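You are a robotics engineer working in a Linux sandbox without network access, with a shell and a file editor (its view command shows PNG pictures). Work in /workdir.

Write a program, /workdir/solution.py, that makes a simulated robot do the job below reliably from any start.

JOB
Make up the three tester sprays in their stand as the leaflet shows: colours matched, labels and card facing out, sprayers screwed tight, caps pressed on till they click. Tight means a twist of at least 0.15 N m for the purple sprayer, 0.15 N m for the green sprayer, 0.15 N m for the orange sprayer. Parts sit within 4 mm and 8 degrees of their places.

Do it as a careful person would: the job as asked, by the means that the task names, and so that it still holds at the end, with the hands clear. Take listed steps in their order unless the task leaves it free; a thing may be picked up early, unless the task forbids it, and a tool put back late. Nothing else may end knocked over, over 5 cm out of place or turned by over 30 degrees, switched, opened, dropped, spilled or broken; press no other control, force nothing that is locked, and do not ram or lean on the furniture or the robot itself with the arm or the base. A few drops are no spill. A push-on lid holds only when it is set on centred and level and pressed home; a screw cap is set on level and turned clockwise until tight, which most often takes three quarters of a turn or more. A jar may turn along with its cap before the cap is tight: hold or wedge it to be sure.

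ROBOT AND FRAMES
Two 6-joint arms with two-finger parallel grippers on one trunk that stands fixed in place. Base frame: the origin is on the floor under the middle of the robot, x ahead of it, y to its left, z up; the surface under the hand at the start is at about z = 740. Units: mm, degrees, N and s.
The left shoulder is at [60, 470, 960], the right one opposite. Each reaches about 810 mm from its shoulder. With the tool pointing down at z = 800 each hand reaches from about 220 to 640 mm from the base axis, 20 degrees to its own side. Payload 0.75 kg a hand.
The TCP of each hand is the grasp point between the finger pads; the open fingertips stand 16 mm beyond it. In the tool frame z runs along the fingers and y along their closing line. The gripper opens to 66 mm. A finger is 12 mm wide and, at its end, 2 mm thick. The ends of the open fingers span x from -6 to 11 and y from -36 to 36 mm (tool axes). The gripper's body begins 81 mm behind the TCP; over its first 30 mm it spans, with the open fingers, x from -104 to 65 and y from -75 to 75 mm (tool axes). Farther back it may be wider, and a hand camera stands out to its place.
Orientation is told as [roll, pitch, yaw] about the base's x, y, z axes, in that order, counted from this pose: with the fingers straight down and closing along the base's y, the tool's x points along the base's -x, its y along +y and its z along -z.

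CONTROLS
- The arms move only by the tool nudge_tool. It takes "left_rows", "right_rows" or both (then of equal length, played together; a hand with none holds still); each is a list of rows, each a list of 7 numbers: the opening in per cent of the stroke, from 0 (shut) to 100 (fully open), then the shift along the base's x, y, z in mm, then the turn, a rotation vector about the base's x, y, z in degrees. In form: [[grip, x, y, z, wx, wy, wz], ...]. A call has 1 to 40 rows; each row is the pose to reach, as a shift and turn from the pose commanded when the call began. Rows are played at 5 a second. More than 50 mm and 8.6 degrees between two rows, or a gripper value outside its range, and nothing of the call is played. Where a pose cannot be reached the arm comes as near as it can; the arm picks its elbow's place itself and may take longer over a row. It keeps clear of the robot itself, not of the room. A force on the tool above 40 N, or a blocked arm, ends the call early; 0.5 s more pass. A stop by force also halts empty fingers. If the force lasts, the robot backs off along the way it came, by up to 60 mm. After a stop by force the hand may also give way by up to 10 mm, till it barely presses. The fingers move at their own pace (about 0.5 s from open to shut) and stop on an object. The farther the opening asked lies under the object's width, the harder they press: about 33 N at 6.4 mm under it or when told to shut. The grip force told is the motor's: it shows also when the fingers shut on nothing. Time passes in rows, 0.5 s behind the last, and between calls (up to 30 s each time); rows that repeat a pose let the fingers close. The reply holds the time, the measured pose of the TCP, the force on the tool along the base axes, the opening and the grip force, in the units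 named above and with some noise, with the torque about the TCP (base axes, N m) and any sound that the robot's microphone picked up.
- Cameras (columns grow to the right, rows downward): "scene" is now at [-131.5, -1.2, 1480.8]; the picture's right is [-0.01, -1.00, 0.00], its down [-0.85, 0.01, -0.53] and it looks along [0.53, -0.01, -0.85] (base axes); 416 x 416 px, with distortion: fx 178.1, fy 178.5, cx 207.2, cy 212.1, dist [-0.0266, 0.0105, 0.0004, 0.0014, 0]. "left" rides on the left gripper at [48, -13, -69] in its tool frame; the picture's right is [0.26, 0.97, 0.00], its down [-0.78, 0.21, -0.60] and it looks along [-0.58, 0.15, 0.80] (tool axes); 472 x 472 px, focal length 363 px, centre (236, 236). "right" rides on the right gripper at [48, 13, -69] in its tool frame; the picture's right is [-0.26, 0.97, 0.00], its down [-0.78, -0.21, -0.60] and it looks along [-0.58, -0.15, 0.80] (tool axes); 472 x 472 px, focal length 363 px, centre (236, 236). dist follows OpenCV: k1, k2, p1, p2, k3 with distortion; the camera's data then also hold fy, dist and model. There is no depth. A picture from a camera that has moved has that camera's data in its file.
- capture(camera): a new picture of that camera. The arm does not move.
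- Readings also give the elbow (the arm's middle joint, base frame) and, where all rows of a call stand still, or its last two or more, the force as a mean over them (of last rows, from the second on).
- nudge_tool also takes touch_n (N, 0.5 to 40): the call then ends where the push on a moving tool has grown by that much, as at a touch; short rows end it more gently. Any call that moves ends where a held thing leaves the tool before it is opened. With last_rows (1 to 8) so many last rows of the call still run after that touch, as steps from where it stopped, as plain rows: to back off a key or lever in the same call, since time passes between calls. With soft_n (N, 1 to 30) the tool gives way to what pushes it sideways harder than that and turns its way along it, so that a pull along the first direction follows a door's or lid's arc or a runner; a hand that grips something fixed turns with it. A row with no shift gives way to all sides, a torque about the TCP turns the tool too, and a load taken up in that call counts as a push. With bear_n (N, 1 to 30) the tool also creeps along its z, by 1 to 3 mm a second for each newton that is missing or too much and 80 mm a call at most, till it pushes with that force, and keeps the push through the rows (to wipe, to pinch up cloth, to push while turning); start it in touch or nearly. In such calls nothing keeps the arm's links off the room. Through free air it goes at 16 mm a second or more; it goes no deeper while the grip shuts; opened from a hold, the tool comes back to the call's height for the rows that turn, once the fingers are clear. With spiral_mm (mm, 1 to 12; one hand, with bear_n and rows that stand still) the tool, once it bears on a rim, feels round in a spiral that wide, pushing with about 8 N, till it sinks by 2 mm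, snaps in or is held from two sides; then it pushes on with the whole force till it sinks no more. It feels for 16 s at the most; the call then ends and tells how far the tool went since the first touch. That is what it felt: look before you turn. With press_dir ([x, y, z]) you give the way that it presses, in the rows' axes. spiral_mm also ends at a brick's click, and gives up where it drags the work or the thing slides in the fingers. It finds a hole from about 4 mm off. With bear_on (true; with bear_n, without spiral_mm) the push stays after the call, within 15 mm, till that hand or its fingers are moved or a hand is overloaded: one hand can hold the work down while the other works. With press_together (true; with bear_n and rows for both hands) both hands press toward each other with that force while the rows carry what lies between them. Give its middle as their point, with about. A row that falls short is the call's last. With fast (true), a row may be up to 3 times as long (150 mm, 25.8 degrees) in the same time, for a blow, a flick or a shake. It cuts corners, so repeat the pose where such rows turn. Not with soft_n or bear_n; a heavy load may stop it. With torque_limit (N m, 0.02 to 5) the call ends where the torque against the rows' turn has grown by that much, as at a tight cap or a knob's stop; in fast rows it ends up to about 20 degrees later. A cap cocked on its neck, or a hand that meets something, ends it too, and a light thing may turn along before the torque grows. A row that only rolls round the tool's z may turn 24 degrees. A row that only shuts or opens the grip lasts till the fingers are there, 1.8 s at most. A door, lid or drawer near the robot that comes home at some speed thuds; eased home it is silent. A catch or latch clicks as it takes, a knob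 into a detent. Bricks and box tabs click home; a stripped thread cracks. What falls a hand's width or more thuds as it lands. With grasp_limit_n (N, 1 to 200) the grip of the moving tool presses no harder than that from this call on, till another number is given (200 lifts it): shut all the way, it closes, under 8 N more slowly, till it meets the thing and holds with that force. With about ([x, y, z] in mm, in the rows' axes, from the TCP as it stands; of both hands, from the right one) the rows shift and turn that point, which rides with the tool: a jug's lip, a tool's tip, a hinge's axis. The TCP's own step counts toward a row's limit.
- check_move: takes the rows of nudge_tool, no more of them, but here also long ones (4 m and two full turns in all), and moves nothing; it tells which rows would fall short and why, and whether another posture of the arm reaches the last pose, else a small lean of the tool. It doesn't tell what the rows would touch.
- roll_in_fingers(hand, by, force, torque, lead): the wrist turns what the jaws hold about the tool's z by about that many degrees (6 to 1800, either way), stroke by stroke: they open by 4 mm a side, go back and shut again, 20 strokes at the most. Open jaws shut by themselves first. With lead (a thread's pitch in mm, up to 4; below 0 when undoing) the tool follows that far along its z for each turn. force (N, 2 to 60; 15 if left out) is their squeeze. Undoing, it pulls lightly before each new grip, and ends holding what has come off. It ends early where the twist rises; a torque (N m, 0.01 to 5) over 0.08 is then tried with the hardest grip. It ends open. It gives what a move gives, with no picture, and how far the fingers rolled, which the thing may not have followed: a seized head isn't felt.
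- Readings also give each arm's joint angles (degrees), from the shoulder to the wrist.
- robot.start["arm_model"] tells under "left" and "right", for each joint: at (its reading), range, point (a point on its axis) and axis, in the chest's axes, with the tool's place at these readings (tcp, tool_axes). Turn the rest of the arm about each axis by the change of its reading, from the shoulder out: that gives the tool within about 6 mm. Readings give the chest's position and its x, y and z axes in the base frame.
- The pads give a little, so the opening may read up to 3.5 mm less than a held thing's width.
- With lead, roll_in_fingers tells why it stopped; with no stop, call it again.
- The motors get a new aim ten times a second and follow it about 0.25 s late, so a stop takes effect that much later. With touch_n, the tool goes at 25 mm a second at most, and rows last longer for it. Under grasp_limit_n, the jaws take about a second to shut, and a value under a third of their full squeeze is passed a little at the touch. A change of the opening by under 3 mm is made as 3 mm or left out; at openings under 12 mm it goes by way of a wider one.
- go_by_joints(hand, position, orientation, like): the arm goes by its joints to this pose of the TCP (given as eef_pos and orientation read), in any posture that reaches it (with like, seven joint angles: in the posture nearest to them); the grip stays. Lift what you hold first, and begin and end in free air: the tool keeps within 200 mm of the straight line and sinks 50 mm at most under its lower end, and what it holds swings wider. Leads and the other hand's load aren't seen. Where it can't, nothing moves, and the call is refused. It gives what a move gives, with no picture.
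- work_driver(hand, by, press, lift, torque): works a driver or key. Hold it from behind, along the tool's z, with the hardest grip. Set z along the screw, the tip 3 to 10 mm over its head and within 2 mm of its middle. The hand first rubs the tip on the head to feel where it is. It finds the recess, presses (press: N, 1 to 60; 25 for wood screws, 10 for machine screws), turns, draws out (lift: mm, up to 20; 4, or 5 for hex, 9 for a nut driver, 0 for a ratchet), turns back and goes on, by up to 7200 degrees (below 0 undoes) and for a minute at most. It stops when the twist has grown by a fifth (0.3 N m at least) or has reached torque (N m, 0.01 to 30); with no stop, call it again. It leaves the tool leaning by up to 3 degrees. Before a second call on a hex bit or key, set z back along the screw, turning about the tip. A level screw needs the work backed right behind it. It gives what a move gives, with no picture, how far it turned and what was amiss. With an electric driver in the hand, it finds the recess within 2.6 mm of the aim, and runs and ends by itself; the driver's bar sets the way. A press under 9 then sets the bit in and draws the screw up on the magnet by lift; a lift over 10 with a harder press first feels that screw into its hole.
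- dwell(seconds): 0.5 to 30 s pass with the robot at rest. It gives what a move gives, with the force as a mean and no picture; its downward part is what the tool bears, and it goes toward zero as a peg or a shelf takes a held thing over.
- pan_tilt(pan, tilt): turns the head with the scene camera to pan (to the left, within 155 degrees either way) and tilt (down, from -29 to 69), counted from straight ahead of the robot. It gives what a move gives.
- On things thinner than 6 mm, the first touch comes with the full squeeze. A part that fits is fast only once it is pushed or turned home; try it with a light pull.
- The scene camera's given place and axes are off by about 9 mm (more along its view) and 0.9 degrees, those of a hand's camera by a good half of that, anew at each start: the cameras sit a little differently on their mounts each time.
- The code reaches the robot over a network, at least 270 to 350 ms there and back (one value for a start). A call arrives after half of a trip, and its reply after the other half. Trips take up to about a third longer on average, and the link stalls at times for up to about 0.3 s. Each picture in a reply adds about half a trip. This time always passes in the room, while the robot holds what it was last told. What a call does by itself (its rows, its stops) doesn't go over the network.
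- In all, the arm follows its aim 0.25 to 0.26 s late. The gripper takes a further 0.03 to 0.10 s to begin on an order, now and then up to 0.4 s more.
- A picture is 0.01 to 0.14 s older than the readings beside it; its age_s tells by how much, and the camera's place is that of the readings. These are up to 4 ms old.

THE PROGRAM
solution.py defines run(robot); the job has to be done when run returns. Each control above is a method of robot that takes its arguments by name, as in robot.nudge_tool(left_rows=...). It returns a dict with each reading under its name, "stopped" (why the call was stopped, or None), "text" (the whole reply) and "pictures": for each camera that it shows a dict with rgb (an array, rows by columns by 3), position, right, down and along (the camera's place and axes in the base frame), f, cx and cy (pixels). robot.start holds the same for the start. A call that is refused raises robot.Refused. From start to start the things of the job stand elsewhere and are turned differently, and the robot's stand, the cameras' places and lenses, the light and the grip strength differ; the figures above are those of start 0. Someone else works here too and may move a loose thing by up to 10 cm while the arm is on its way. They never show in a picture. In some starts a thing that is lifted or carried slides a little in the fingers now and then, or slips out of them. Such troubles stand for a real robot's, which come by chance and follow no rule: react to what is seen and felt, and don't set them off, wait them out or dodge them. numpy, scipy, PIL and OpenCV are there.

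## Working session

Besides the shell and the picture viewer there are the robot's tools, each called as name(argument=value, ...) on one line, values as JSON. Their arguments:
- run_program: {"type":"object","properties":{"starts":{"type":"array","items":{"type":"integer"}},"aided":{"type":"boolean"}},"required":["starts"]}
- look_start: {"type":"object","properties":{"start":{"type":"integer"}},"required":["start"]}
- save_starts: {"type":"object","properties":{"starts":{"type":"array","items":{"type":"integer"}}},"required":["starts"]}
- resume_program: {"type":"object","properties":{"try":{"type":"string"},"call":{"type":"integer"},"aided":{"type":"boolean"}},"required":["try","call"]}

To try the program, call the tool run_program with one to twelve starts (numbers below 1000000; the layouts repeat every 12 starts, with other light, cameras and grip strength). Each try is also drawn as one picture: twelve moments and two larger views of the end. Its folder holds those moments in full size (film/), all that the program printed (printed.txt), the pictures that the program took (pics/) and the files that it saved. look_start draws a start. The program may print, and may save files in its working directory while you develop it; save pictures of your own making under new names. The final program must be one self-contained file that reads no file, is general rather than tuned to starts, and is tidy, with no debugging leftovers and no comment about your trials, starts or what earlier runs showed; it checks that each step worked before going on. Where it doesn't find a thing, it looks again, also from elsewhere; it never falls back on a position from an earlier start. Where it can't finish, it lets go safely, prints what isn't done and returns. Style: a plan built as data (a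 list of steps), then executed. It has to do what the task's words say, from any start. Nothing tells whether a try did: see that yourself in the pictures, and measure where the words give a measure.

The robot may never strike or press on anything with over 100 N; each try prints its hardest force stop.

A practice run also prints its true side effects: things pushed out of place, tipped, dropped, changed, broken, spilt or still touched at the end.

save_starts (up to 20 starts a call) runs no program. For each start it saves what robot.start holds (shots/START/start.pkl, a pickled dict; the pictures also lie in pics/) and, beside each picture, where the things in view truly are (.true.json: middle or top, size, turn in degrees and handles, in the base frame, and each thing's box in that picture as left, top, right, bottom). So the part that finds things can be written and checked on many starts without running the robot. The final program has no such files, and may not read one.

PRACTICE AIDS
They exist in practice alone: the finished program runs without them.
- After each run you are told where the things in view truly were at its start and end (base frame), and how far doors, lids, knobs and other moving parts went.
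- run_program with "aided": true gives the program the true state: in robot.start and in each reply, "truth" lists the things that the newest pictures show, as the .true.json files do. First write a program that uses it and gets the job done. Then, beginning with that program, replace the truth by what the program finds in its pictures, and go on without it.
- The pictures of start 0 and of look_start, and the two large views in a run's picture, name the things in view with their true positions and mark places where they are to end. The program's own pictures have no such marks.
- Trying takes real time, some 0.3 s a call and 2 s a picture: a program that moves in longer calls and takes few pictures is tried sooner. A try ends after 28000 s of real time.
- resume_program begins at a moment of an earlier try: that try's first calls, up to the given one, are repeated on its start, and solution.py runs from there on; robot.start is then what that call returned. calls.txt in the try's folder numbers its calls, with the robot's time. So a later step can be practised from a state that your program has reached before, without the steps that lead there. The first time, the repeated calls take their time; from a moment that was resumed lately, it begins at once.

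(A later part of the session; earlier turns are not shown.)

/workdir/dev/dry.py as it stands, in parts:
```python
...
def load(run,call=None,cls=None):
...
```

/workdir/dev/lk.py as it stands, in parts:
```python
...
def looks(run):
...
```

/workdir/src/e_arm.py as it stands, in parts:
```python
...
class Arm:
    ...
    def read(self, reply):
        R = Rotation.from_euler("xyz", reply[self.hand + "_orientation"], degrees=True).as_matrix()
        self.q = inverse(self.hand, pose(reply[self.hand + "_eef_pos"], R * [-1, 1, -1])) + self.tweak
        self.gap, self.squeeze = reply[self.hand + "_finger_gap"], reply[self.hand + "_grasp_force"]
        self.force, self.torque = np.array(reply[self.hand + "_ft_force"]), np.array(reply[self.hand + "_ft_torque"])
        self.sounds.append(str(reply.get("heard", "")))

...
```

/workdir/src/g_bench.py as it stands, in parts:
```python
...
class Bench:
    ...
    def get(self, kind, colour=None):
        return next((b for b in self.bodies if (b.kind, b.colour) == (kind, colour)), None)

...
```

```bash
cd /workdir; awk 'NR%20==1' /tmp/mem.log | cut -c1-90; python3 dev/sm.py 019 | cut -c1-1500 | awk '/^\/|^s\/|019_/{n=0} {n++; if(n<=7) print}'
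```

```text
20:35:38 Mem: 3984 391 3508 13 306 3592 0.69 5.46 14.24 1/127 5808
20:45:39 Mem: 3984 2984 813 13 414 1000 5.27 8.49 11.44 1/185 6038
20:55:40 Mem: 3984 3094 670 13 451 889 1.95 2.67 6.81 1/187 6161
21:05:41 Mem: 3984 3159 636 13 426 825 2.16 1.91 4.39 3/188 6284
21:15:41 Mem: 3984 3243 582 13 401 741 1.92 1.67 3.03 3/188 6406
21:25:42 Mem: 3984 2637 1137 13 456 1346 1.68 2.13 2.62 2/175 6556
21:35:42 Mem: 3984 1676 2176 13 378 2308 0.45 0.82 1.73 2/152 6719
21:45:42 Mem: 3984 1686 2221 13 324 2298 0.32 0.51 1.15 3/152 6842
21:55:43 Mem: 3984 1716 2213 13 303 2268 0.60 0.50 0.82 2/152 6964
22:05:43 Mem: 3984 1741 2184 13 307 2243 0.38 0.44 0.63 1/152 7086
22:15:43 Mem: 3984 1771 2144 13 318 2213 0.71 0.57 0.59 3/152 7207
22:25:44 Mem: 3984 1804 2083 13 348 2179 0.92 0.91 0.74 7/153 7330
22:35:44 Mem: 3984 1835 2045 13 359 2149 0.76 0.90 0.81 2/151 7454
22:45:45 Mem: 3984 1871 2014 13 355 2112 0.56 0.80 0.83 2/150 7575
22:55:45 Mem: 3984 1896 2013 13 333 2087 0.81 0.67 0.72 1/153 7698
23:05:45 Mem: 3984 1926 1966 13 353 2057 0.66 0.64 0.68 3/153 7819
23:15:46 Mem: 3984 1659 2201 13 387 2325 0.97 0.76 0.72 1/145 7953
23:25:46 Mem: 3984 1358 2500 13 388 2625 0.67 0.69 0.69 2/140 8086
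23:35:46 Mem: 3984 714 3251 13 282 3270 0.15 0.18 0.41 2/131 8229
23:45:47 Mem: 3984 718 3251 13 276 3266 0.09 0.13 0.25 2/131 8350
/019_start72 [64]pbott:l30 m4 [99]gbott:l50 m4 [135]obott:l0 m3 [162]obott:r10 m4 [201]pcart:r30 m4 [239]gcart:r20 slid8 m4 [281]ocart:l50 m3 [307]ocart:r10 m6 [361]pspra:r50 m8 T24[0.06,0.13,0.39,0.44] r0.39 [515]gspra:r70 m6 T26[0.05,0.13,0.39,0.4] r-0.11 [648]ospra:r70 m6 T24[0.01,0.1,0.3,0.29] r0.54 [771]pcap:l30 m4 snap [825]gcap:r20 m4p0.49 snap [878]ocap:r10 m4p0.54 snap [929]card:r40 m4
/019_start73 [64]ospra:r120 
   !! the right arm stopped in row 1 (right hand): the held thing left the tool; the commanded pose is now the measured one.  [81]lost orange sprayer score=0.08 [95]locate orange sprayer score=0.08 [95]spotted orange sprayer TRUE [95]pbott:l30 slid1 m4lo0.43 [128]gbott:l40 
   !! the left arm stopped in row 5 (left hand): the held thing left the tool; the commanded pose is now the measured one.  [142]lost green bottle score=0.17 [158]locate green bottle score=0.07 [165]obott:l10 m3 [187]obott:r10 m4 
   !! the green bottle is nowhere to be seen.  
   !! the green bottle is nowhere to be seen.  
   !! the green bottle is nowhere to be seen.  
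   !! the green bottle is nowhere to be seen.  [1299]pcart:l30 
/019_start74 [64]pbott:l0 m3 [85]pbott:l30 slid5 m4 [129]bcost:l20 m3 [152]identified green bottle TRUE [152]gbott:r20 slid4 
   !! the right arm stopped in row 12 (right hand): the held thing left the tool; the commanded pose is now the measured one.  [166]lost green bottle score=0.34 [181]locate green bottle score=0.07 [188]obott:l0 [191]suspect orange cap TRUE ap0.45 m3 [216]locate orange cap score=0.03 [216]spotted orange cap TRUE [216]obott:r10 slid1 slid1 m4lo0.4 [350]spotted bottle [362]bcost:r20 ap0.24 
   !! the bottle is not as it was.  [381]locate bottle score=0.20 [381]spotted bottle [390]bcost:r0 ap0.23 
   !! the bottle is not as it was.  [410]locate bottle score=0.07 
   !! the green bottle is nowhere to be seen.  [793]spotted bottle [807]bcost:r20 ap0.19 
   !! the bottle is not as it was.  [827]locate bottle score=0.18 [834]pcart:r30 m4 
   !! what is to hold the green cartridge is not in its place.  [884]ocart:r10 m4 
/019_start75 [64]gspra:r100 slid8 m3 [87]pbott:r20 slid1 m4 [135]bcost:l40 m3 [165]identified green bottle TRUE [165]gbott:r10 m4 [201]obott:r0 m4 [234]pcart:l30 m7 [293]gcart:r20 slid9 m4lo0.44 [330]ocart:r0 m4 [369]pspra:r80 m6 T24[0.13,0.17,0.41,0.31] r0.20 [483]gspra:l50 m12 T24[0.08,0.1,0.42,0.56] r0.04 [641]ospra:r130 slid5 m3 [662]ospra:r50 m6 T24[0.06,0.09,0.38,0.33] r0.41 [781]pcap:l30 m4 snap [835]gcap:r20 m4p0.54 snap [886]ocap:r30 m4 snap [935]card:r20 slid1 slid3 slid3 m4 in0.38
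/019_start76 [64]ospra:r110 
   !! the right arm fell short.  slid8 m5 [100]pbott:l20 slid8 slid8 m10lo0.44 [173]gbott:l30 m3 [199]gbott:r10 m4 [241]identified orange bottle TRUE [241]obott:l30 slid5 m3 [268]obott:r10 m4 [307]pcart:l20 slid8 m4 [348]gcart:r10 m8 [417]ocart:r90 m6 [467]pspra:r70 m8 T31[0.14,-0.04,0.33,0.42] r-0.44 [630]gspra:r110 m3 [655]gspra:r50 m6 
   !! the right arm stopped in row 1 (right hand): the held thing left the tool; the commanded pose is now the measured one.  [792]locate green sprayer score=0.56 [792]ospra:l90 m3 [812]ospra:r50 m6 
   !! the right arm stopped in row 5 (right hand): the held thing left the tool; the commanded pose is now the measured one.  [941]locate orange sprayer score=0.11 
   !! the right arm stopped in row 5 (right hand): the held thing left the tool; the commanded pose is now the measured one.  [977]locate green sprayer score=0.22 [984]spotted green sprayer TRUE 
   !! the orange sprayer is nowhere to be seen.  [1264]gspra:r10 
   !! the green sprayer does not go into its place.  m35p0.13 [1522]locate green sprayer score=0.26 
/019_start77 [64]pbott:r0 m3 [83]pbott:l30 slid5 m4 [118]gbott:l30 slid5 m3 [141]gbott:r20 m4 [180]obott:r50 m4 [219]pcart:r30 m4 [257]gcart:r80 m3p0.44 [286]locate green cartridge score=0.61 [286]gcart:r70 m4 [328]ocart:l30 m3 [350]ocart:r10 m4 [388]pspra:r70 m6 T24[0.07,0.13,0.59,0.46] r-0.68 [521]gspra:r20 m10 T24[0.02,0.06,0.49,0.58] r-0.08 [668]ospra:r50 m6 T25[0.09,0.2,0.35,0.29] r0.43 [789]pcap:l30 m4 snap [843]gcap:l40 m4 snap [892]ocap:l10 m3 [915]ocap:r10 slid7 m4 snap [967]card:r40 slid5 m6
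/019_start78 [64]pspra:r70 ap0.46 m3 [87]pbott:l30 slid3 m4 [132]bcost:l90 [132]last resort bottle cost=5.30 m4 [159]identified green bottle TRUE [159]gbott:l0 m3 [181]gbott:r20 slid4 slid8 m4 [215]obott:l10 m3 [236]obott:r10 m4 [274]pcart:r30 m4 [313]gcart:r20 m4 [354]ocart:r10 m4 [393]pspra:r60 m6 T24[0.05,0.16,0.47,0.38] r0.20 [528]gspra:r50 m12 T24[0.05,0.15,0.38,0.27] r-0.08 [693]ospra:r70 m6 T27[0.2,0.09,0.27,0.42] r-0.18 [827]pcap:l30 m4p0.54 snap [873]gcap:r20 m4p0.51 snap [926]ocap:l0 m3 [948]ocap:r10 m4 snap [1000]card:r50 ap0.48 m4 in0.45
/019_start79 [64]pbott:l30 slid8 slid7 m4lo0.41 [98]gbott:l90 [98]last resort green bottle m4 [124]gbott:r20 m4 [161]obott:l10 m3 [182]obott:r20 ap0.49 
   !! the right arm stopped in row 7 (right hand): the held thing left the tool; the commanded pose is now the measured one.  [195]lost orange bottle score=0.11 [212]locate orange bottle score=0.04 
   !! the orange bottle is nowhere to be seen.  
   !! the orange bottle is nowhere to be seen.  
   !! the orange bottle is nowhere to be seen.  
   !! the orange bottle is nowhere to be seen.  [1322]pcart:r40 slid7 m6 [1373]gcart:r20 [1376]suspect purple sprayer TRUE slid8 m4 [1421]locate purple sprayer score=0.01 [1421]spotted purple sprayer TRUE 
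   !! what is to hold the orange cartridge is not in its place.  
/019_start80 [64]pcart:r20 m3 [88]identified purple bottle TRUE [88]pbott:r20 slid7 m4 [126]gbott:l90 [126]obott:l20 m3 [148]gbott:l50 m3 [174]gbott:r0 ap0.40 m4 [207]obott:r30 m4 [240]pcart:r10 m4 [281]gcart:r0 m4 [321]ocart:r0 m4 [359]pspra:r100 slid8 m3p0.23 [390]locate purple sprayer score=0.59 [390]pspra:r50 m6p0.53 T24[0.08,0.12,0.34,0.31] r0.02 [503]gspra:r70 m14 T24[0.02,0.11,0.41,0.35] r0.20 [681]ospra:r60 m6 T24[0.08,0.12,0.33,0.5] r0.76 [796]pcap:r0 m4p0.47 snap [844]gcap:r0 slid5 m4p0.52 ap0.46 snap [894]ocap:r0 slid5 m4 snap [946]card:r10 ap0.35 
   !! the card is not as it was.  [965]locate card score=0.86 TRUE [965]card:r10 ap0.41 slid1 slid3 m4
/019_start81 [64]pbott:l30 slid5 m4 [102]gbott:l30 slid4 m3 [127]gbott:r20 slid4 m4 [165]obott:r10 
   !! the right arm stopped in row 5 (right hand): the held thing left the tool; the commanded pose is now the measured one.  [180]lost orange bottle score=0.22 [196]locate orange bottle score=0.04 
   !! the orange bottle is nowhere to be seen.  
   !! the orange bottle is nowhere to be seen.  
   !! the orange bottle is nowhere to be seen.  
   !! the orange bottle is nowhere to be seen.  [1300]pcart:r40 m4 [1337]gcart:r20 m4 
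   !! what is to hold the orange cartridge is not in its place.  
/019_start82 [64]pbott:l20 slid5 m4 [98]gbott:l40 m4 [137]obott:r20 m4 [176]pcart:r30 m6 [228]gcart:r10 m4 [265]ocart:r10 m4 [305]pspra:r60 m6 T27[0.16,0.08,0.38,0.39] r-0.44 [438]gspra:r100 m3p0.31 [464]locate green sprayer score=0.62 [464]gspra:r60 m6 T24[0.08,0.09,0.4,0.32] r0.58 [584]ospra:r80 m9 T24[0.07,0.17,0.29,0.43] r0.31 [719]pcap:r20 m4 snap [772]gcap:r10 m4 snap [825]ocap:l50 slid1 m4 snap [873]card:r30 slid3 m4
/019_start83 [64]gspra:r80 m3 [96]bcost:l0 
   !! the left arm stopped in row 11 (left hand): the held thing left the tool; the commanded pose is now the measured one.  [110]lost bottle score=0.25 gap=0.00 [124]locate bottle score=0.14 [124]spotted bottle [124]gbott:l20 slid1 m3 [145]gbott:r10 m4 [181]obott:r20 m4 [228]identified purple bottle TRUE [228]pbott:r30 m4 [268]pcart:r10 slid9 m4 [307]gcart:r0 m4 [347]ocart:r10 m4 [385]pspra:r70 m6 T24[0.03,0.18,0.42,0.4] r-0.28 [505]gspra:r70 m6 T24[0.04,0.11,0.38,0.34] r0.12 [616]ospra:r50 m10 T24[0.07,0.16,0.4,0.34] r-0.02 [759]pcap:l40 m4 snap [810]gcap:l170 [810]last resort green cap m4 [833]gcap:r10 m4p0.53 snap [886]ocap:l40 ap0.42 
   !! the fingers missed the orange cap.  [916]locate orange cap score=0.03 [916]spotted orange cap TRUE [916]ocap:l170 [916]last resort orange cap 
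   !! there is no way to move the orange cap.  [931]locate orange cap score=0.88 [931]ocap:l170 [931]last resort orange cap 
   !! there is no way to move the orange cap.  [945]locate orange cap score=0.87 [945]ocap:l170 [945]last resort orange cap 
   !! there is no way to move the orange cap.  [959]locate orange cap score=0.87 [959]ocap:l170 [959]last resort orange cap 
   !! there is no way to move the orange cap.  [974]locate orange cap score=0.86 [974]card:r10 slid3 m4 in0.49 
```

```bash
cd /workdir && cat > dev/cl.py <<'EOF'
"""python3 dev/cl.py RUN A B [name-substr] : calls A..B"""
import pickle,sys,numpy as np
np.set_printoptions(precision=1,suppress=True,linewidth=200)
D=pickle.load(open(f'/workdir/runs/{sys.argv[1]}/log.pkl','rb'));L=D['log'];base=int(sys.argv[5]) if len(sys.argv)>5 else 0
for i in range(int(sys.argv[2]),int(sys.argv[3])+1):
    n,k,o,t=L[i-base];h=k.get('hand') or k.get('camera') or ('left' if 'left_rows' in k else 'right')
    s=f'{i} {n[:5]} {h[0]} t={o.get("clock",0):.0f}'
    if n=='nudge_tool': r=np.array(k[h+'_rows']);s+=f' n={len(r)} {r[-1].round(0).astype(int).tolist()} {k.get("grasp_limit_n","")}'
    if h+'_eef_pos' in o and n!='capture': s+=f" p={np.array(o[h+'_eef_pos']).round().astype(int).tolist()} gap={o[h+'_finger_gap']} g={o[h+'_grasp_force']} F={np.array(o[h+'_ft_force']).round().astype(int).tolist()} Tz={o[h+'_ft_torque'][2]}"
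    if len(sys.argv)>4:
        for t in o.get('truth') or []:
            if sys.argv[4] in t['name']: s+=f" | {t['centre']} y{t['yaw']:.0f} t{t['tilt']:.0f}"
    print(s,o.get('heard',''),(o.get('stopped') or '')[:60])
EOF
python3 dev/cl.py 019_start73 72 81 "orange sprayer"; echo; python3 dev/cl.py 019_start73 134 142 lime; echo;  python3 dev/cl.py 019_start74 159 166 lime; echo; python3 dev/cl.py 019_start79 189 195 sandal; echo; python3 dev/cl.py 019_start81 172 180 sandal;echo; python3 dev/cl.py 019_start83 103 110 lime
```

```text
72 nudge r t=164 n=2 [51, 4, -6, 8, 0, 0, -1]  p=[564, -83, 798] gap=34.0 g=0.1 F=[4, 4, 0] Tz=-0.01 | [564.0, -76.0, 783.0] y83 t130  
73 nudge r t=167 n=6 [0, -3, 3, -8, 0, 0, 1] 20 p=[564, -82, 799] gap=2.5 g=20.4 F=[0, 0, -1] Tz=0.04 | [563.0, -76.0, 784.0] y90 t130  
74 nudge r t=170 n=9 [0, 0, 0, 98, 1, -1, 0]  p=[564, -83, 882] gap=2.5 g=20.1 F=[-1, 0, -1] Tz=-0.02 | [562.0, -77.0, 867.0] y90 t130  
75 captu r t=0 | [562.0, -77.0, 867.0] y90 t130  
76 nudge r t=176 n=17 [0, -274, -109, -128, 18, 46, -10]  p=[288, -192, 785] gap=3.0 g=21.6 F=[-3, -1, 1] Tz=0.01 | [281.0, -178.0, 779.0] y30 t90  
77 captu r t=0 | [282.0, -178.0, 779.0] y30 t90  
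78 nudge r t=178 n=3 [0, 1, 0, -19, 0, 0, 0]  p=[290, -191, 766] gap=3.0 g=21.9 F=[-1, -1, 0] Tz=0.02 | [284.0, -178.0, 760.0] y30 t90  
79 nudge r t=179 n=2 [0, -1, -1, 0, 0, 1, 0]  p=[290, -191, 765] gap=0.0 g=26.2 F=[-1, -1, 1] Tz=0.02 | [251.0, -111.0, 761.0] y77 t101  stopped in row 1 (right hand): the held thing left the tool;
80 go_by r t=180 p=[290, -191, 766] gap=0.0 g=25.7 F=[-1, 0, 0] Tz=-0.02 | [249.0, -107.0, 756.0] y30 t90  
81 captu r t=0 | [249.0, -107.0, 756.0] y30 t90  

134 nudge l t=290 n=3 [56, 10, -18, -13, 0, -1, -2]  p=[446, 239, 844] gap=36.8 g=0.1 F=[-2, 0, 0] Tz=0.01 | [452.0, 224.0, 786.0] y-125 t0  
135 nudge l t=291 n=2 [56, 3, 4, 1, 0, 0, 1]  p=[447, 238, 845] gap=36.8 g=0.1 F=[-2, 0, 1] Tz=0.0 | [452.0, 224.0, 786.0] y-125 t0  
136 nudge l t=293 n=3 [56, 2, -12, -12, 0, 0, -1]  p=[453, 232, 836] gap=37.0 g=0.3 F=[-3, 2, 5] Tz=0.0 | [454.0, 221.0, 786.0] y-125 t0  
137 nudge l t=294 n=2 [56, -1, -1, 0, 0, 1, 0]  p=[453, 230, 836] gap=36.8 g=0.0 F=[-1, 1, 2] Tz=-0.01 | [454.0, 220.0, 786.0] y-125 t1  
138 nudge l t=295 n=2 [56, -5, 2, -5, 0, 1, 0]  p=[450, 230, 834] gap=36.8 g=0.1 F=[0, 0, 1] Tz=0.02 | [454.0, 221.0, 786.0] y-125 t0  
139 nudge l t=297 n=6 [0, 5, 1, 6, 0, -1, 0] 22 p=[452, 230, 836] gap=20.9 g=19.1 F=[-1, 0, 3] Tz=0.0 | [454.0, 222.0, 786.0] y-138 t0  
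140 nudge l t=300 n=5 [0, 5, -2, 56, -1, -1, 0]  p=[451, 230, 882] gap=0.0 g=0.1 F=[-1, 0, -2] Tz=0.0 | [433.0, 308.0, 763.0] y-155 t90  stopped in row 5 (left hand): the held thing left the tool; 
141 go_by l t=301 p=[451, 230, 882] gap=0.0 g=0.1 F=[0, 0, -1] Tz=0.01 | [435.0, 309.0, 760.0] y82 t90  
142 captu l t=0 | [435.0, 309.0, 760.0] y82 t90  

159 nudge r t=325 n=3 [79, -7, -2, -18, 0, 1, 0]  p=[290, 12, 834] gap=51.9 g=0.0 F=[0, 0, 1] Tz=-0.01 | [298.0, 0.0, 786.0] y51 t0  
160 nudge r t=326 n=2 [79, 9, 2, 13, 1, -1, -1]  p=[291, 12, 834] gap=51.9 g=0.1 F=[-2, -2, -1] Tz=0.01 | [298.0, 0.0, 786.0] y51 t0  
161 nudge r t=328 n=6 [0, -4, 0, -3, 0, 0, 1] 22 p=[292, 12, 835] gap=20.9 g=19.8 F=[1, 2, 2] Tz=-0.03 | [306.0, -1.0, 786.0] y77 t0  
162 nudge r t=330 n=5 [0, 0, 1, 56, 1, -1, 0]  p=[292, 11, 880] gap=20.9 g=19.8 F=[0, -1, -3] Tz=-0.02 | [307.0, -2.0, 831.0] y77 t0  
163 captu r t=0 | [307.0, -2.0, 831.0] y77 t0  
164 nudge r t=335 n=25 [0, 215, -81, 108, 4, 11, -131]  p=[382, -8, 916] gap=0.0 g=10.5 F=[1, 0, -2] Tz=0.02 | [405.0, 63.0, 761.0] y-6 t90  stopped in row 12 (right hand): the held thing left the tool
165 go_by r t=336 p=[382, -7, 916] gap=0.0 g=10.4 F=[1, 2, 1] Tz=0.0 | [405.0, 63.0, 760.0] y-6 t90  
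166 captu r t=0 | [405.0, 63.0, 760.0] y-6 t90  

189 nudge r t=379 n=3 [79, 2, 4, -13, 0, 0, 0]  p=[269, 58, 832] gap=51.8 g=0.1 F=[-1, -4, 1] Tz=0.04 | [270.0, 56.0, 786.0] y-57 t0  
190 nudge r t=381 n=6 [0, 3, -2, 5, 0, 0, 0] 22 p=[270, 61, 835] gap=20.9 g=19.6 F=[0, 1, 0] Tz=-0.01 | [268.0, 53.0, 786.0] y-41 t1  
191 nudge r t=383 n=5 [0, 1, 4, 59, 1, -1, 0]  p=[268, 61, 878] gap=20.9 g=19.4 F=[0, 0, -2] Tz=-0.01 | [266.0, 53.0, 830.0] y-41 t1  
192 captu r t=0 | [266.0, 53.0, 830.0] y-41 t1  
193 nudge r t=387 n=16 [0, 285, -195, -5, 1, 0, -36]  p=[358, 4, 924] gap=0.0 g=0.1 F=[-1, -1, 0] Tz=0.02 | [281.0, 102.0, 760.0] y50 t90  stopped in row 7 (right hand): the held thing left the tool;
194 go_by r t=388 p=[357, 3, 923] gap=0.0 g=0.1 F=[-1, -2, -1] Tz=-0.02 | [281.0, 102.0, 760.0] y50 t90  
195 captu r t=0 | [281.0, 102.0, 760.0] y50 t90  

172 nudge r t=349 n=4 [79, 7, -5, -42, -2, 0, 2]  p=[334, 60, 849] gap=51.7 g=0.1 F=[0, 1, 1] Tz=-0.03 | [347.0, 46.0, 786.0] y126 t0  
173 nudge r t=350 n=2 [79, 1, 2, 18, 2, -1, 0]  p=[334, 60, 849] gap=51.7 g=0.1 F=[2, 6, 0] Tz=-0.04 | [347.0, 46.0, 786.0] y126 t0  
174 nudge r t=352 n=3 [79, 1, -3, -32, -2, 1, 0]  p=[338, 59, 834] gap=51.7 g=0.1 F=[1, 2, 1] Tz=0.04 | [347.0, 46.0, 786.0] y126 t0  
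175 nudge r t=353 n=2 [79, 0, 3, 18, 1, -1, 0]  p=[337, 57, 832] gap=51.7 g=0.1 F=[2, 2, -1] Tz=0.01 | [347.0, 46.0, 786.0] y126 t0  
176 nudge r t=354 n=2 [79, 2, 4, 6, 1, 0, 0]  p=[338, 59, 837] gap=51.7 g=0.0 F=[0, 2, 0] Tz=0.06 | [347.0, 46.0, 786.0] y126 t0  
177 nudge r t=356 n=6 [0, -3, -1, -10, -1, 0, 0] 22 p=[338, 58, 834] gap=21.0 g=19.1 F=[0, -2, 1] Tz=-0.02 | [347.0, 46.0, 786.0] y125 t0  
178 nudge r t=359 n=5 [0, -1, -1, 55, 1, 0, 0]  p=[339, 59, 888] gap=0.7 g=0.1 F=[0, 1, -1] Tz=-0.02 | [411.0, -20.0, 760.0] y-7 t90  stopped in row 5 (right hand): the held thing left the tool;
179 go_by r t=360 p=[338, 57, 888] gap=0.7 g=0.1 F=[-2, -4, -1] Tz=-0.01 | [411.0, -20.0, 760.0] y-7 t90  
180 captu r t=0 | [411.0, -20.0, 760.0] y-7 t90  

103 nudge l t=240 n=2 [79, 3, -3, 5, -1, -1, 0]  p=[505, 165, 833] gap=52.0 g=0.0 F=[-3, 1, 0] Tz=-0.02 | [544.0, 102.0, 786.0] y-78 t0  
104 nudge l t=242 n=2 [79, 1, -2, 15, -1, -1, 0]  p=[505, 165, 836] gap=52.0 g=0.0 F=[2, -1, -2] Tz=0.01 | [544.0, 102.0, 786.0] y-78 t0  
105 nudge l t=244 n=6 [0, -3, 0, -8, 1, 1, 0] 22 p=[506, 165, 836] gap=21.4 g=18.4 F=[2, -2, 1] Tz=0.0 | [544.0, 102.0, 786.0] y-78 t0  
106 nudge l t=246 n=5 [0, 2, 0, 56, -1, -1, 0]  p=[506, 164, 881] gap=21.4 g=18.5 F=[0, 0, -2] Tz=0.04 | [544.0, 102.0, 786.0] y-78 t0  
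107 captu l t=0 | [544.0, 102.0, 786.0] y-78 t0  
108 nudge l t=250 n=11 [0, -194, -27, -40, 1, 2, -11]  p=[310, 146, 876] gap=0.0 g=25.9 F=[-1, 1, 1] Tz=0.02 | [544.0, 102.0, 786.0] y-78 t0  stopped in row 11 (left hand): the held thing left the tool;
109 go_by l t=251 p=[310, 146, 876] gap=0.0 g=26.0 F=[0, 0, -1] Tz=-0.02 | [544.0, 102.0, 786.0] y-78 t0  
110 captu l t=0 | [544.0, 102.0, 786.0] y-78 t0  
```

```bash
cd /workdir && grep -n "locate\|lost" runs/019_start73/out.txt | head -4; python3 - <<'EOF'
exec(open('/workdir/dev/lk.py').read().split("if __name__")[0])
for r,a,b in (('019_start73',140,166),('019_start74',164,190),('019_start79',193,225),('019_start81',178,205)):
    L=looks(r);print(r,[c for c in L.calls if a<c<b])
EOF
```

```text
8:[81] lost orange sprayer score=0.08 gap=0.00 TRUE mine-[ 30.1 -68.7   4.6] tilt 90/89.8 yaw 30
10:[95] locate orange sprayer score=0.08 TRUE mine-[ 34.5 -66.9   2.5] tilt 90/84.1 yaw 30
29:[142] lost green bottle score=0.17 gap=0.00 TRUE mine-[ 12.5 -86.1  75.7] tilt 90/2.6 yaw 82/-128
31:[158] locate green bottle score=0.07 TRUE mine-[  9.2 -81.6  70.7] tilt 90/4.2 yaw 82/-127
019_start73 [142, 152, 155, 158, 160, 162, 165]
019_start74 [166, 176, 179, 181, 183, 185, 188]
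019_start79 [195, 205, 208, 212, 214, 217, 220, 224]
019_start81 [180, 191, 193, 196, 198, 200, 203]
```

```bash
cd /workdir && python3 dev/lk.py 4 019_start73:152,160,162,165 019_start74:176,183,185,188 019_start81:191,198,200,203
```

```text
(no output)
```

View /workdir/m.png

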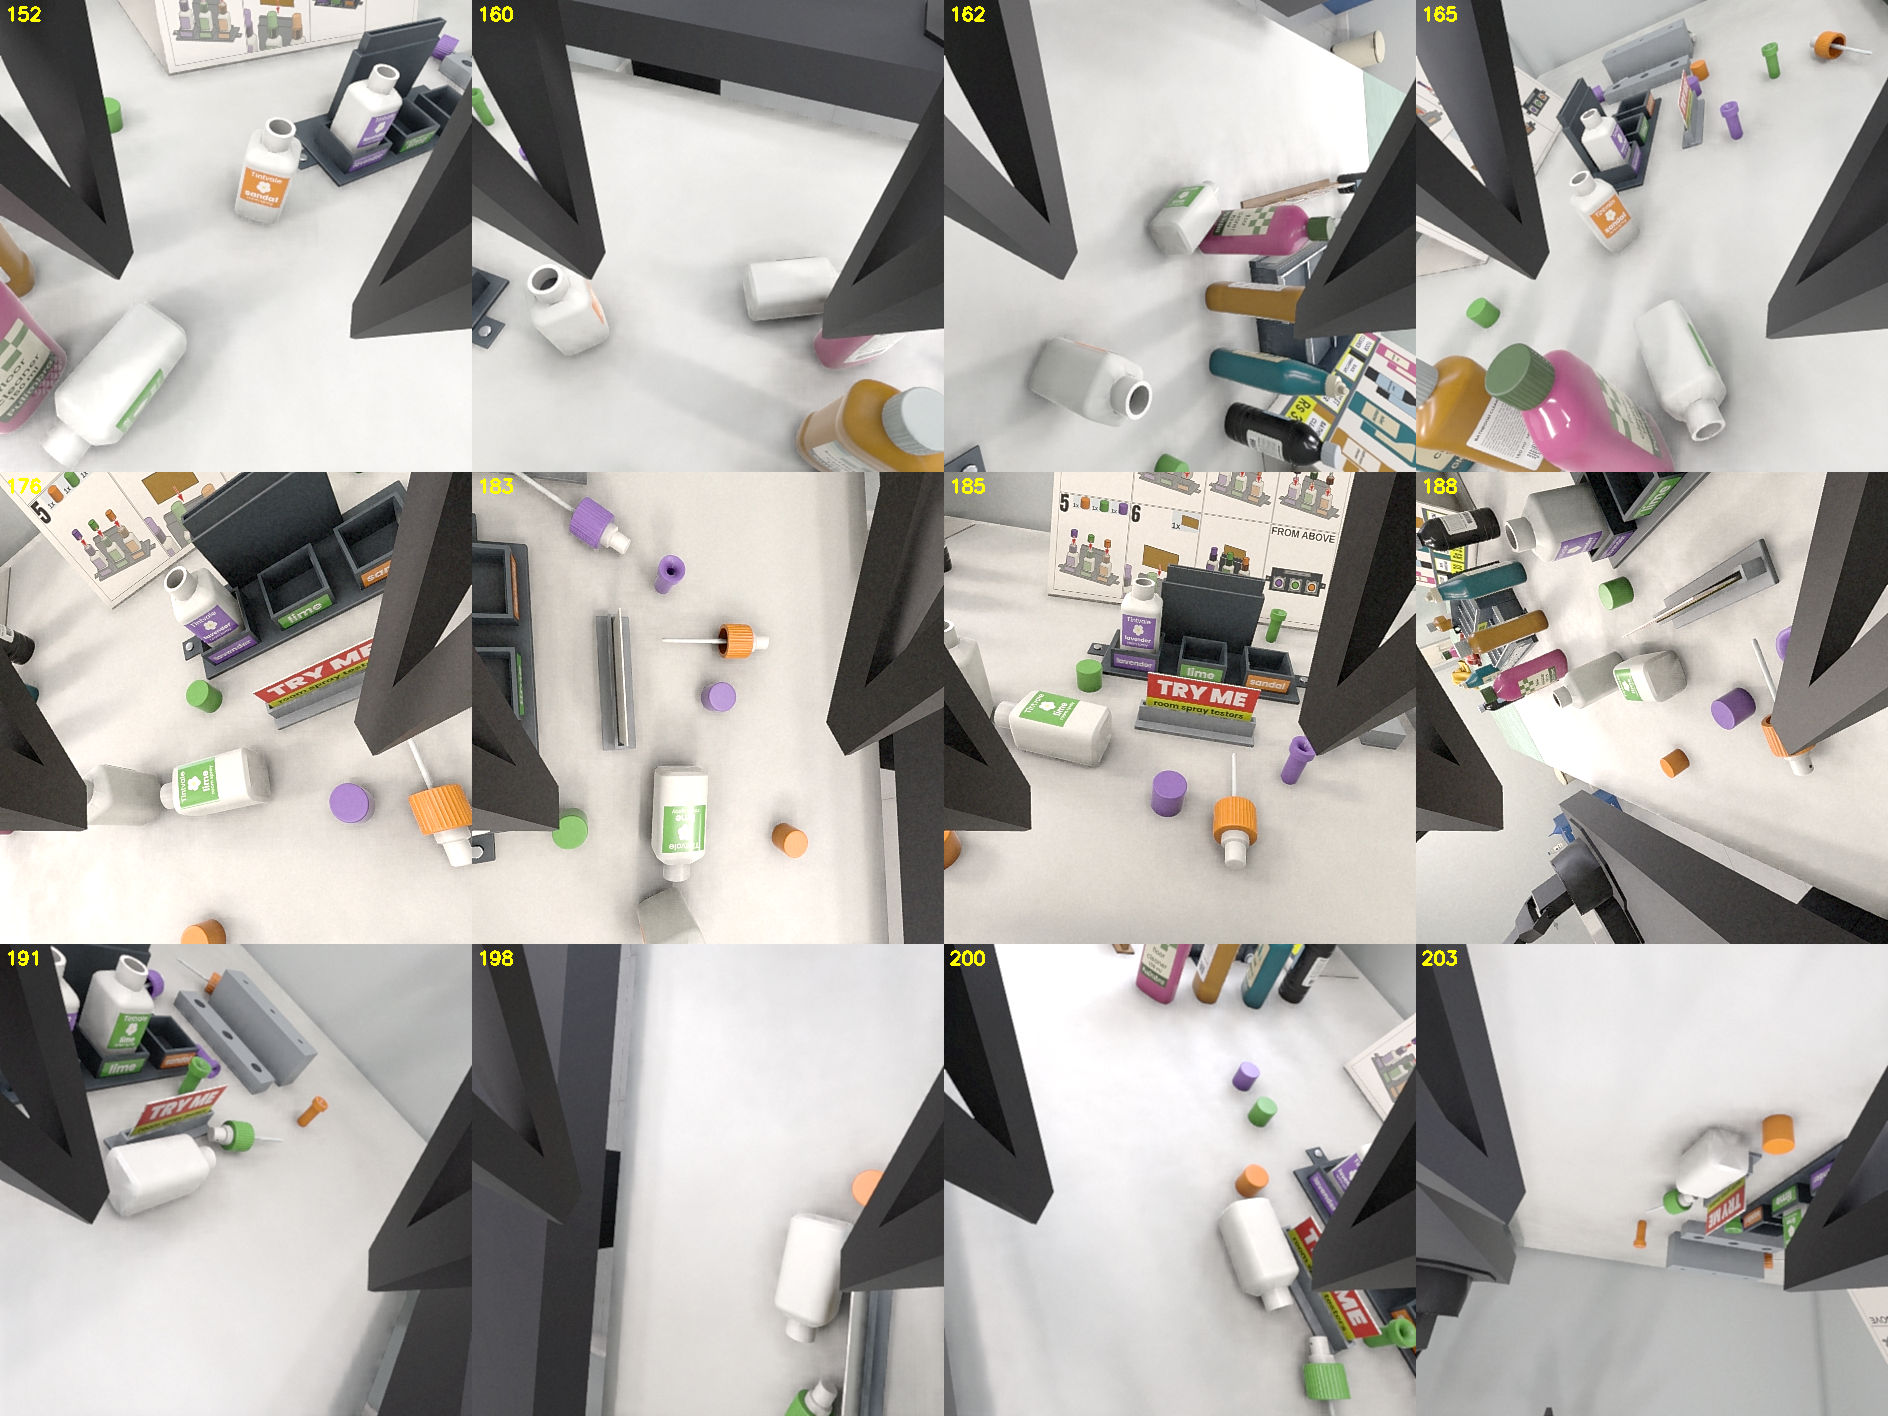

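```bash
cd /workdir && grep -n "" runs/019_start83/out.txt | sed -n '/\[886\]/,/\[931\]/p' | cut -c1-220; python3 dev/cl.py 019_start83 884 903 "orange spray cap"; python3 - <<'EOF'
exec(open('/workdir/dev/lk.py').read().split("if __name__")[0])
for r,a,b in (('019_start83',884,932),):
    L=looks(r);print(r,[c for c in L.calls if a<c<b])
EOF
```

```text
230:[886] route orange cap cost=15.61 hand=left lean=40.00 to=[310.   0. 740.]
231:[892] approach orange cap score=0.42 moved=[-0.6  0.3  3.1 -0.1 -0.1 -0.1]
232:Setback: the fingers missed the orange cap.
233:== 908 recovered t=1747
234:[916] locate orange cap score=0.03 TRUE mine-[-62.5 -17.3   5. ] tilt 0/2.3 yaw -109
235:[916] spotted orange cap  TRUE mine-[ 2.8 -2.8  0.4] tilt 0/1.8 yaw -109
236:[916] route orange cap cost=inf hand=left lean=170.00 to=[681.2 153.4 739.9] TRUE mine-[ 2.8 -2.8  0.4] tilt 0/1.8 yaw -109
237:[916] last resort orange cap cost=inf hand=None TRUE mine-[ 2.8 -2.8  0.4] tilt 0/1.8 yaw -109
238:Setback: there is no way to move the orange cap.
239:== 925 recovered t=1795
240:[931] locate orange cap score=0.88 TRUE mine-[ 2.9 -2.9  0.4] tilt 0/0.6 yaw -109
884 nudge r t=1693 n=2 [0, -5, -6, -35, -2, 3, 0]  p=[502, -161, 893] gap=0.0 g=25.3 F=[0, -1, 8] Tz=0.04 snap 
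885 nudge r t=1695 n=5 [0, 6, 3, 61, 2, -3, 1]  p=[503, -160, 928] gap=0.0 g=26.0 F=[0, 0, -1] Tz=-0.02  
886 nudge r t=1697 n=3 [100, -2, -1, -11, 0, 1, 0] 200 p=[503, -159, 929] gap=65.9 g=0.1 F=[2, 2, 0] Tz=0.0  
887 nudge r t=1703 n=17 [100, -192, -311, 124, -5, 9, -30]  p=[315, -468, 1063] gap=65.9 g=0.1 F=[1, 0, 0] Tz=-0.03  
888 nudge l t=1710 n=25 [100, 243, -215, -71, 49, 3, -118]  p=[555, 260, 987] gap=65.9 g=0.1 F=[-2, 2, -1] Tz=0.04  
889 nudge l t=1713 n=10 [100, 29, -136, -144, 18, 2, -36]  p=[582, 123, 842] gap=65.9 g=0.1 F=[-3, 3, 2] Tz=0.02  
890 captu l t=0 | [612.0, 142.0, 752.0] y-108 t0  
891 nudge l t=1715 n=5 [84, 0, -3, -45, 0, 0, 0]  p=[582, 122, 796] gap=56.0 g=0.2 F=[-2, 3, 1] Tz=-0.02 | [678.0, 156.0, 752.0] y-109 t0  
892 captu l t=0  
893 nudge l t=1718 n=3 [84, 16, 8, -13, 0, 0, 0]  p=[596, 127, 784] gap=56.0 g=0.0 F=[-4, 2, 2] Tz=0.07  
894 nudge l t=1719 n=2 [84, -4, -6, -1, 0, 0, 0]  p=[595, 124, 783] gap=56.0 g=0.0 F=[-3, 3, 1] Tz=-0.02  
895 nudge l t=1720 n=3 [84, 12, 8, -11, 0, 0, 1]  p=[604, 129, 772] gap=56.0 g=0.0 F=[-3, 2, 1] Tz=0.02  
896 nudge l t=1722 n=2 [84, -4, -5, 0, 0, 0, 0]  p=[604, 129, 771] gap=56.0 g=0.1 F=[-2, 3, 1] Tz=-0.01  
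897 nudge l t=1723 n=2 [84, 2, -2, 12, -1, -1, 0]  p=[603, 129, 773] gap=56.0 g=0.1 F=[-2, 2, -1] Tz=-0.09  
898 nudge l t=1725 n=6 [0, 1, 5, -2, 1, 0, 1] 12 p=[602, 129, 773] gap=25.9 g=0.1 F=[-2, 1, 0] Tz=0.03  
899 nudge l t=1727 n=6 [0, -1, 0, 0, 0, 0, 0] 12 p=[602, 130, 773] gap=0.0 g=7.2 F=[3, -2, -2] Tz=0.05  
900 nudge l t=1729 n=3 [24, 0, 0, 0, 0, 0, 0] 200 p=[603, 130, 773] gap=16.0 g=0.1 F=[2, -1, -1] Tz=0.03  
901 nudge l t=1731 n=5 [24, -25, -8, 34, 0, -1, 0]  p=[580, 124, 802] gap=16.0 g=0.1 F=[4, -2, -2] Tz=0.0  
902 nudge l t=1732 n=4 [100, 3, 2, 36, 0, -1, 0]  p=[581, 124, 833] gap=65.9 g=0.0 F=[0, 0, -1] Tz=-0.01  
903 nudge l t=1739 n=25 [100, -163, 317, 191, -53, -4, 108]  p=[427, 435, 1045] gap=65.9 g=0.1 F=[1, -1, 0] Tz=-0.04  
019_start83 [890, 892, 911, 914, 916, 927, 929, 931]
```

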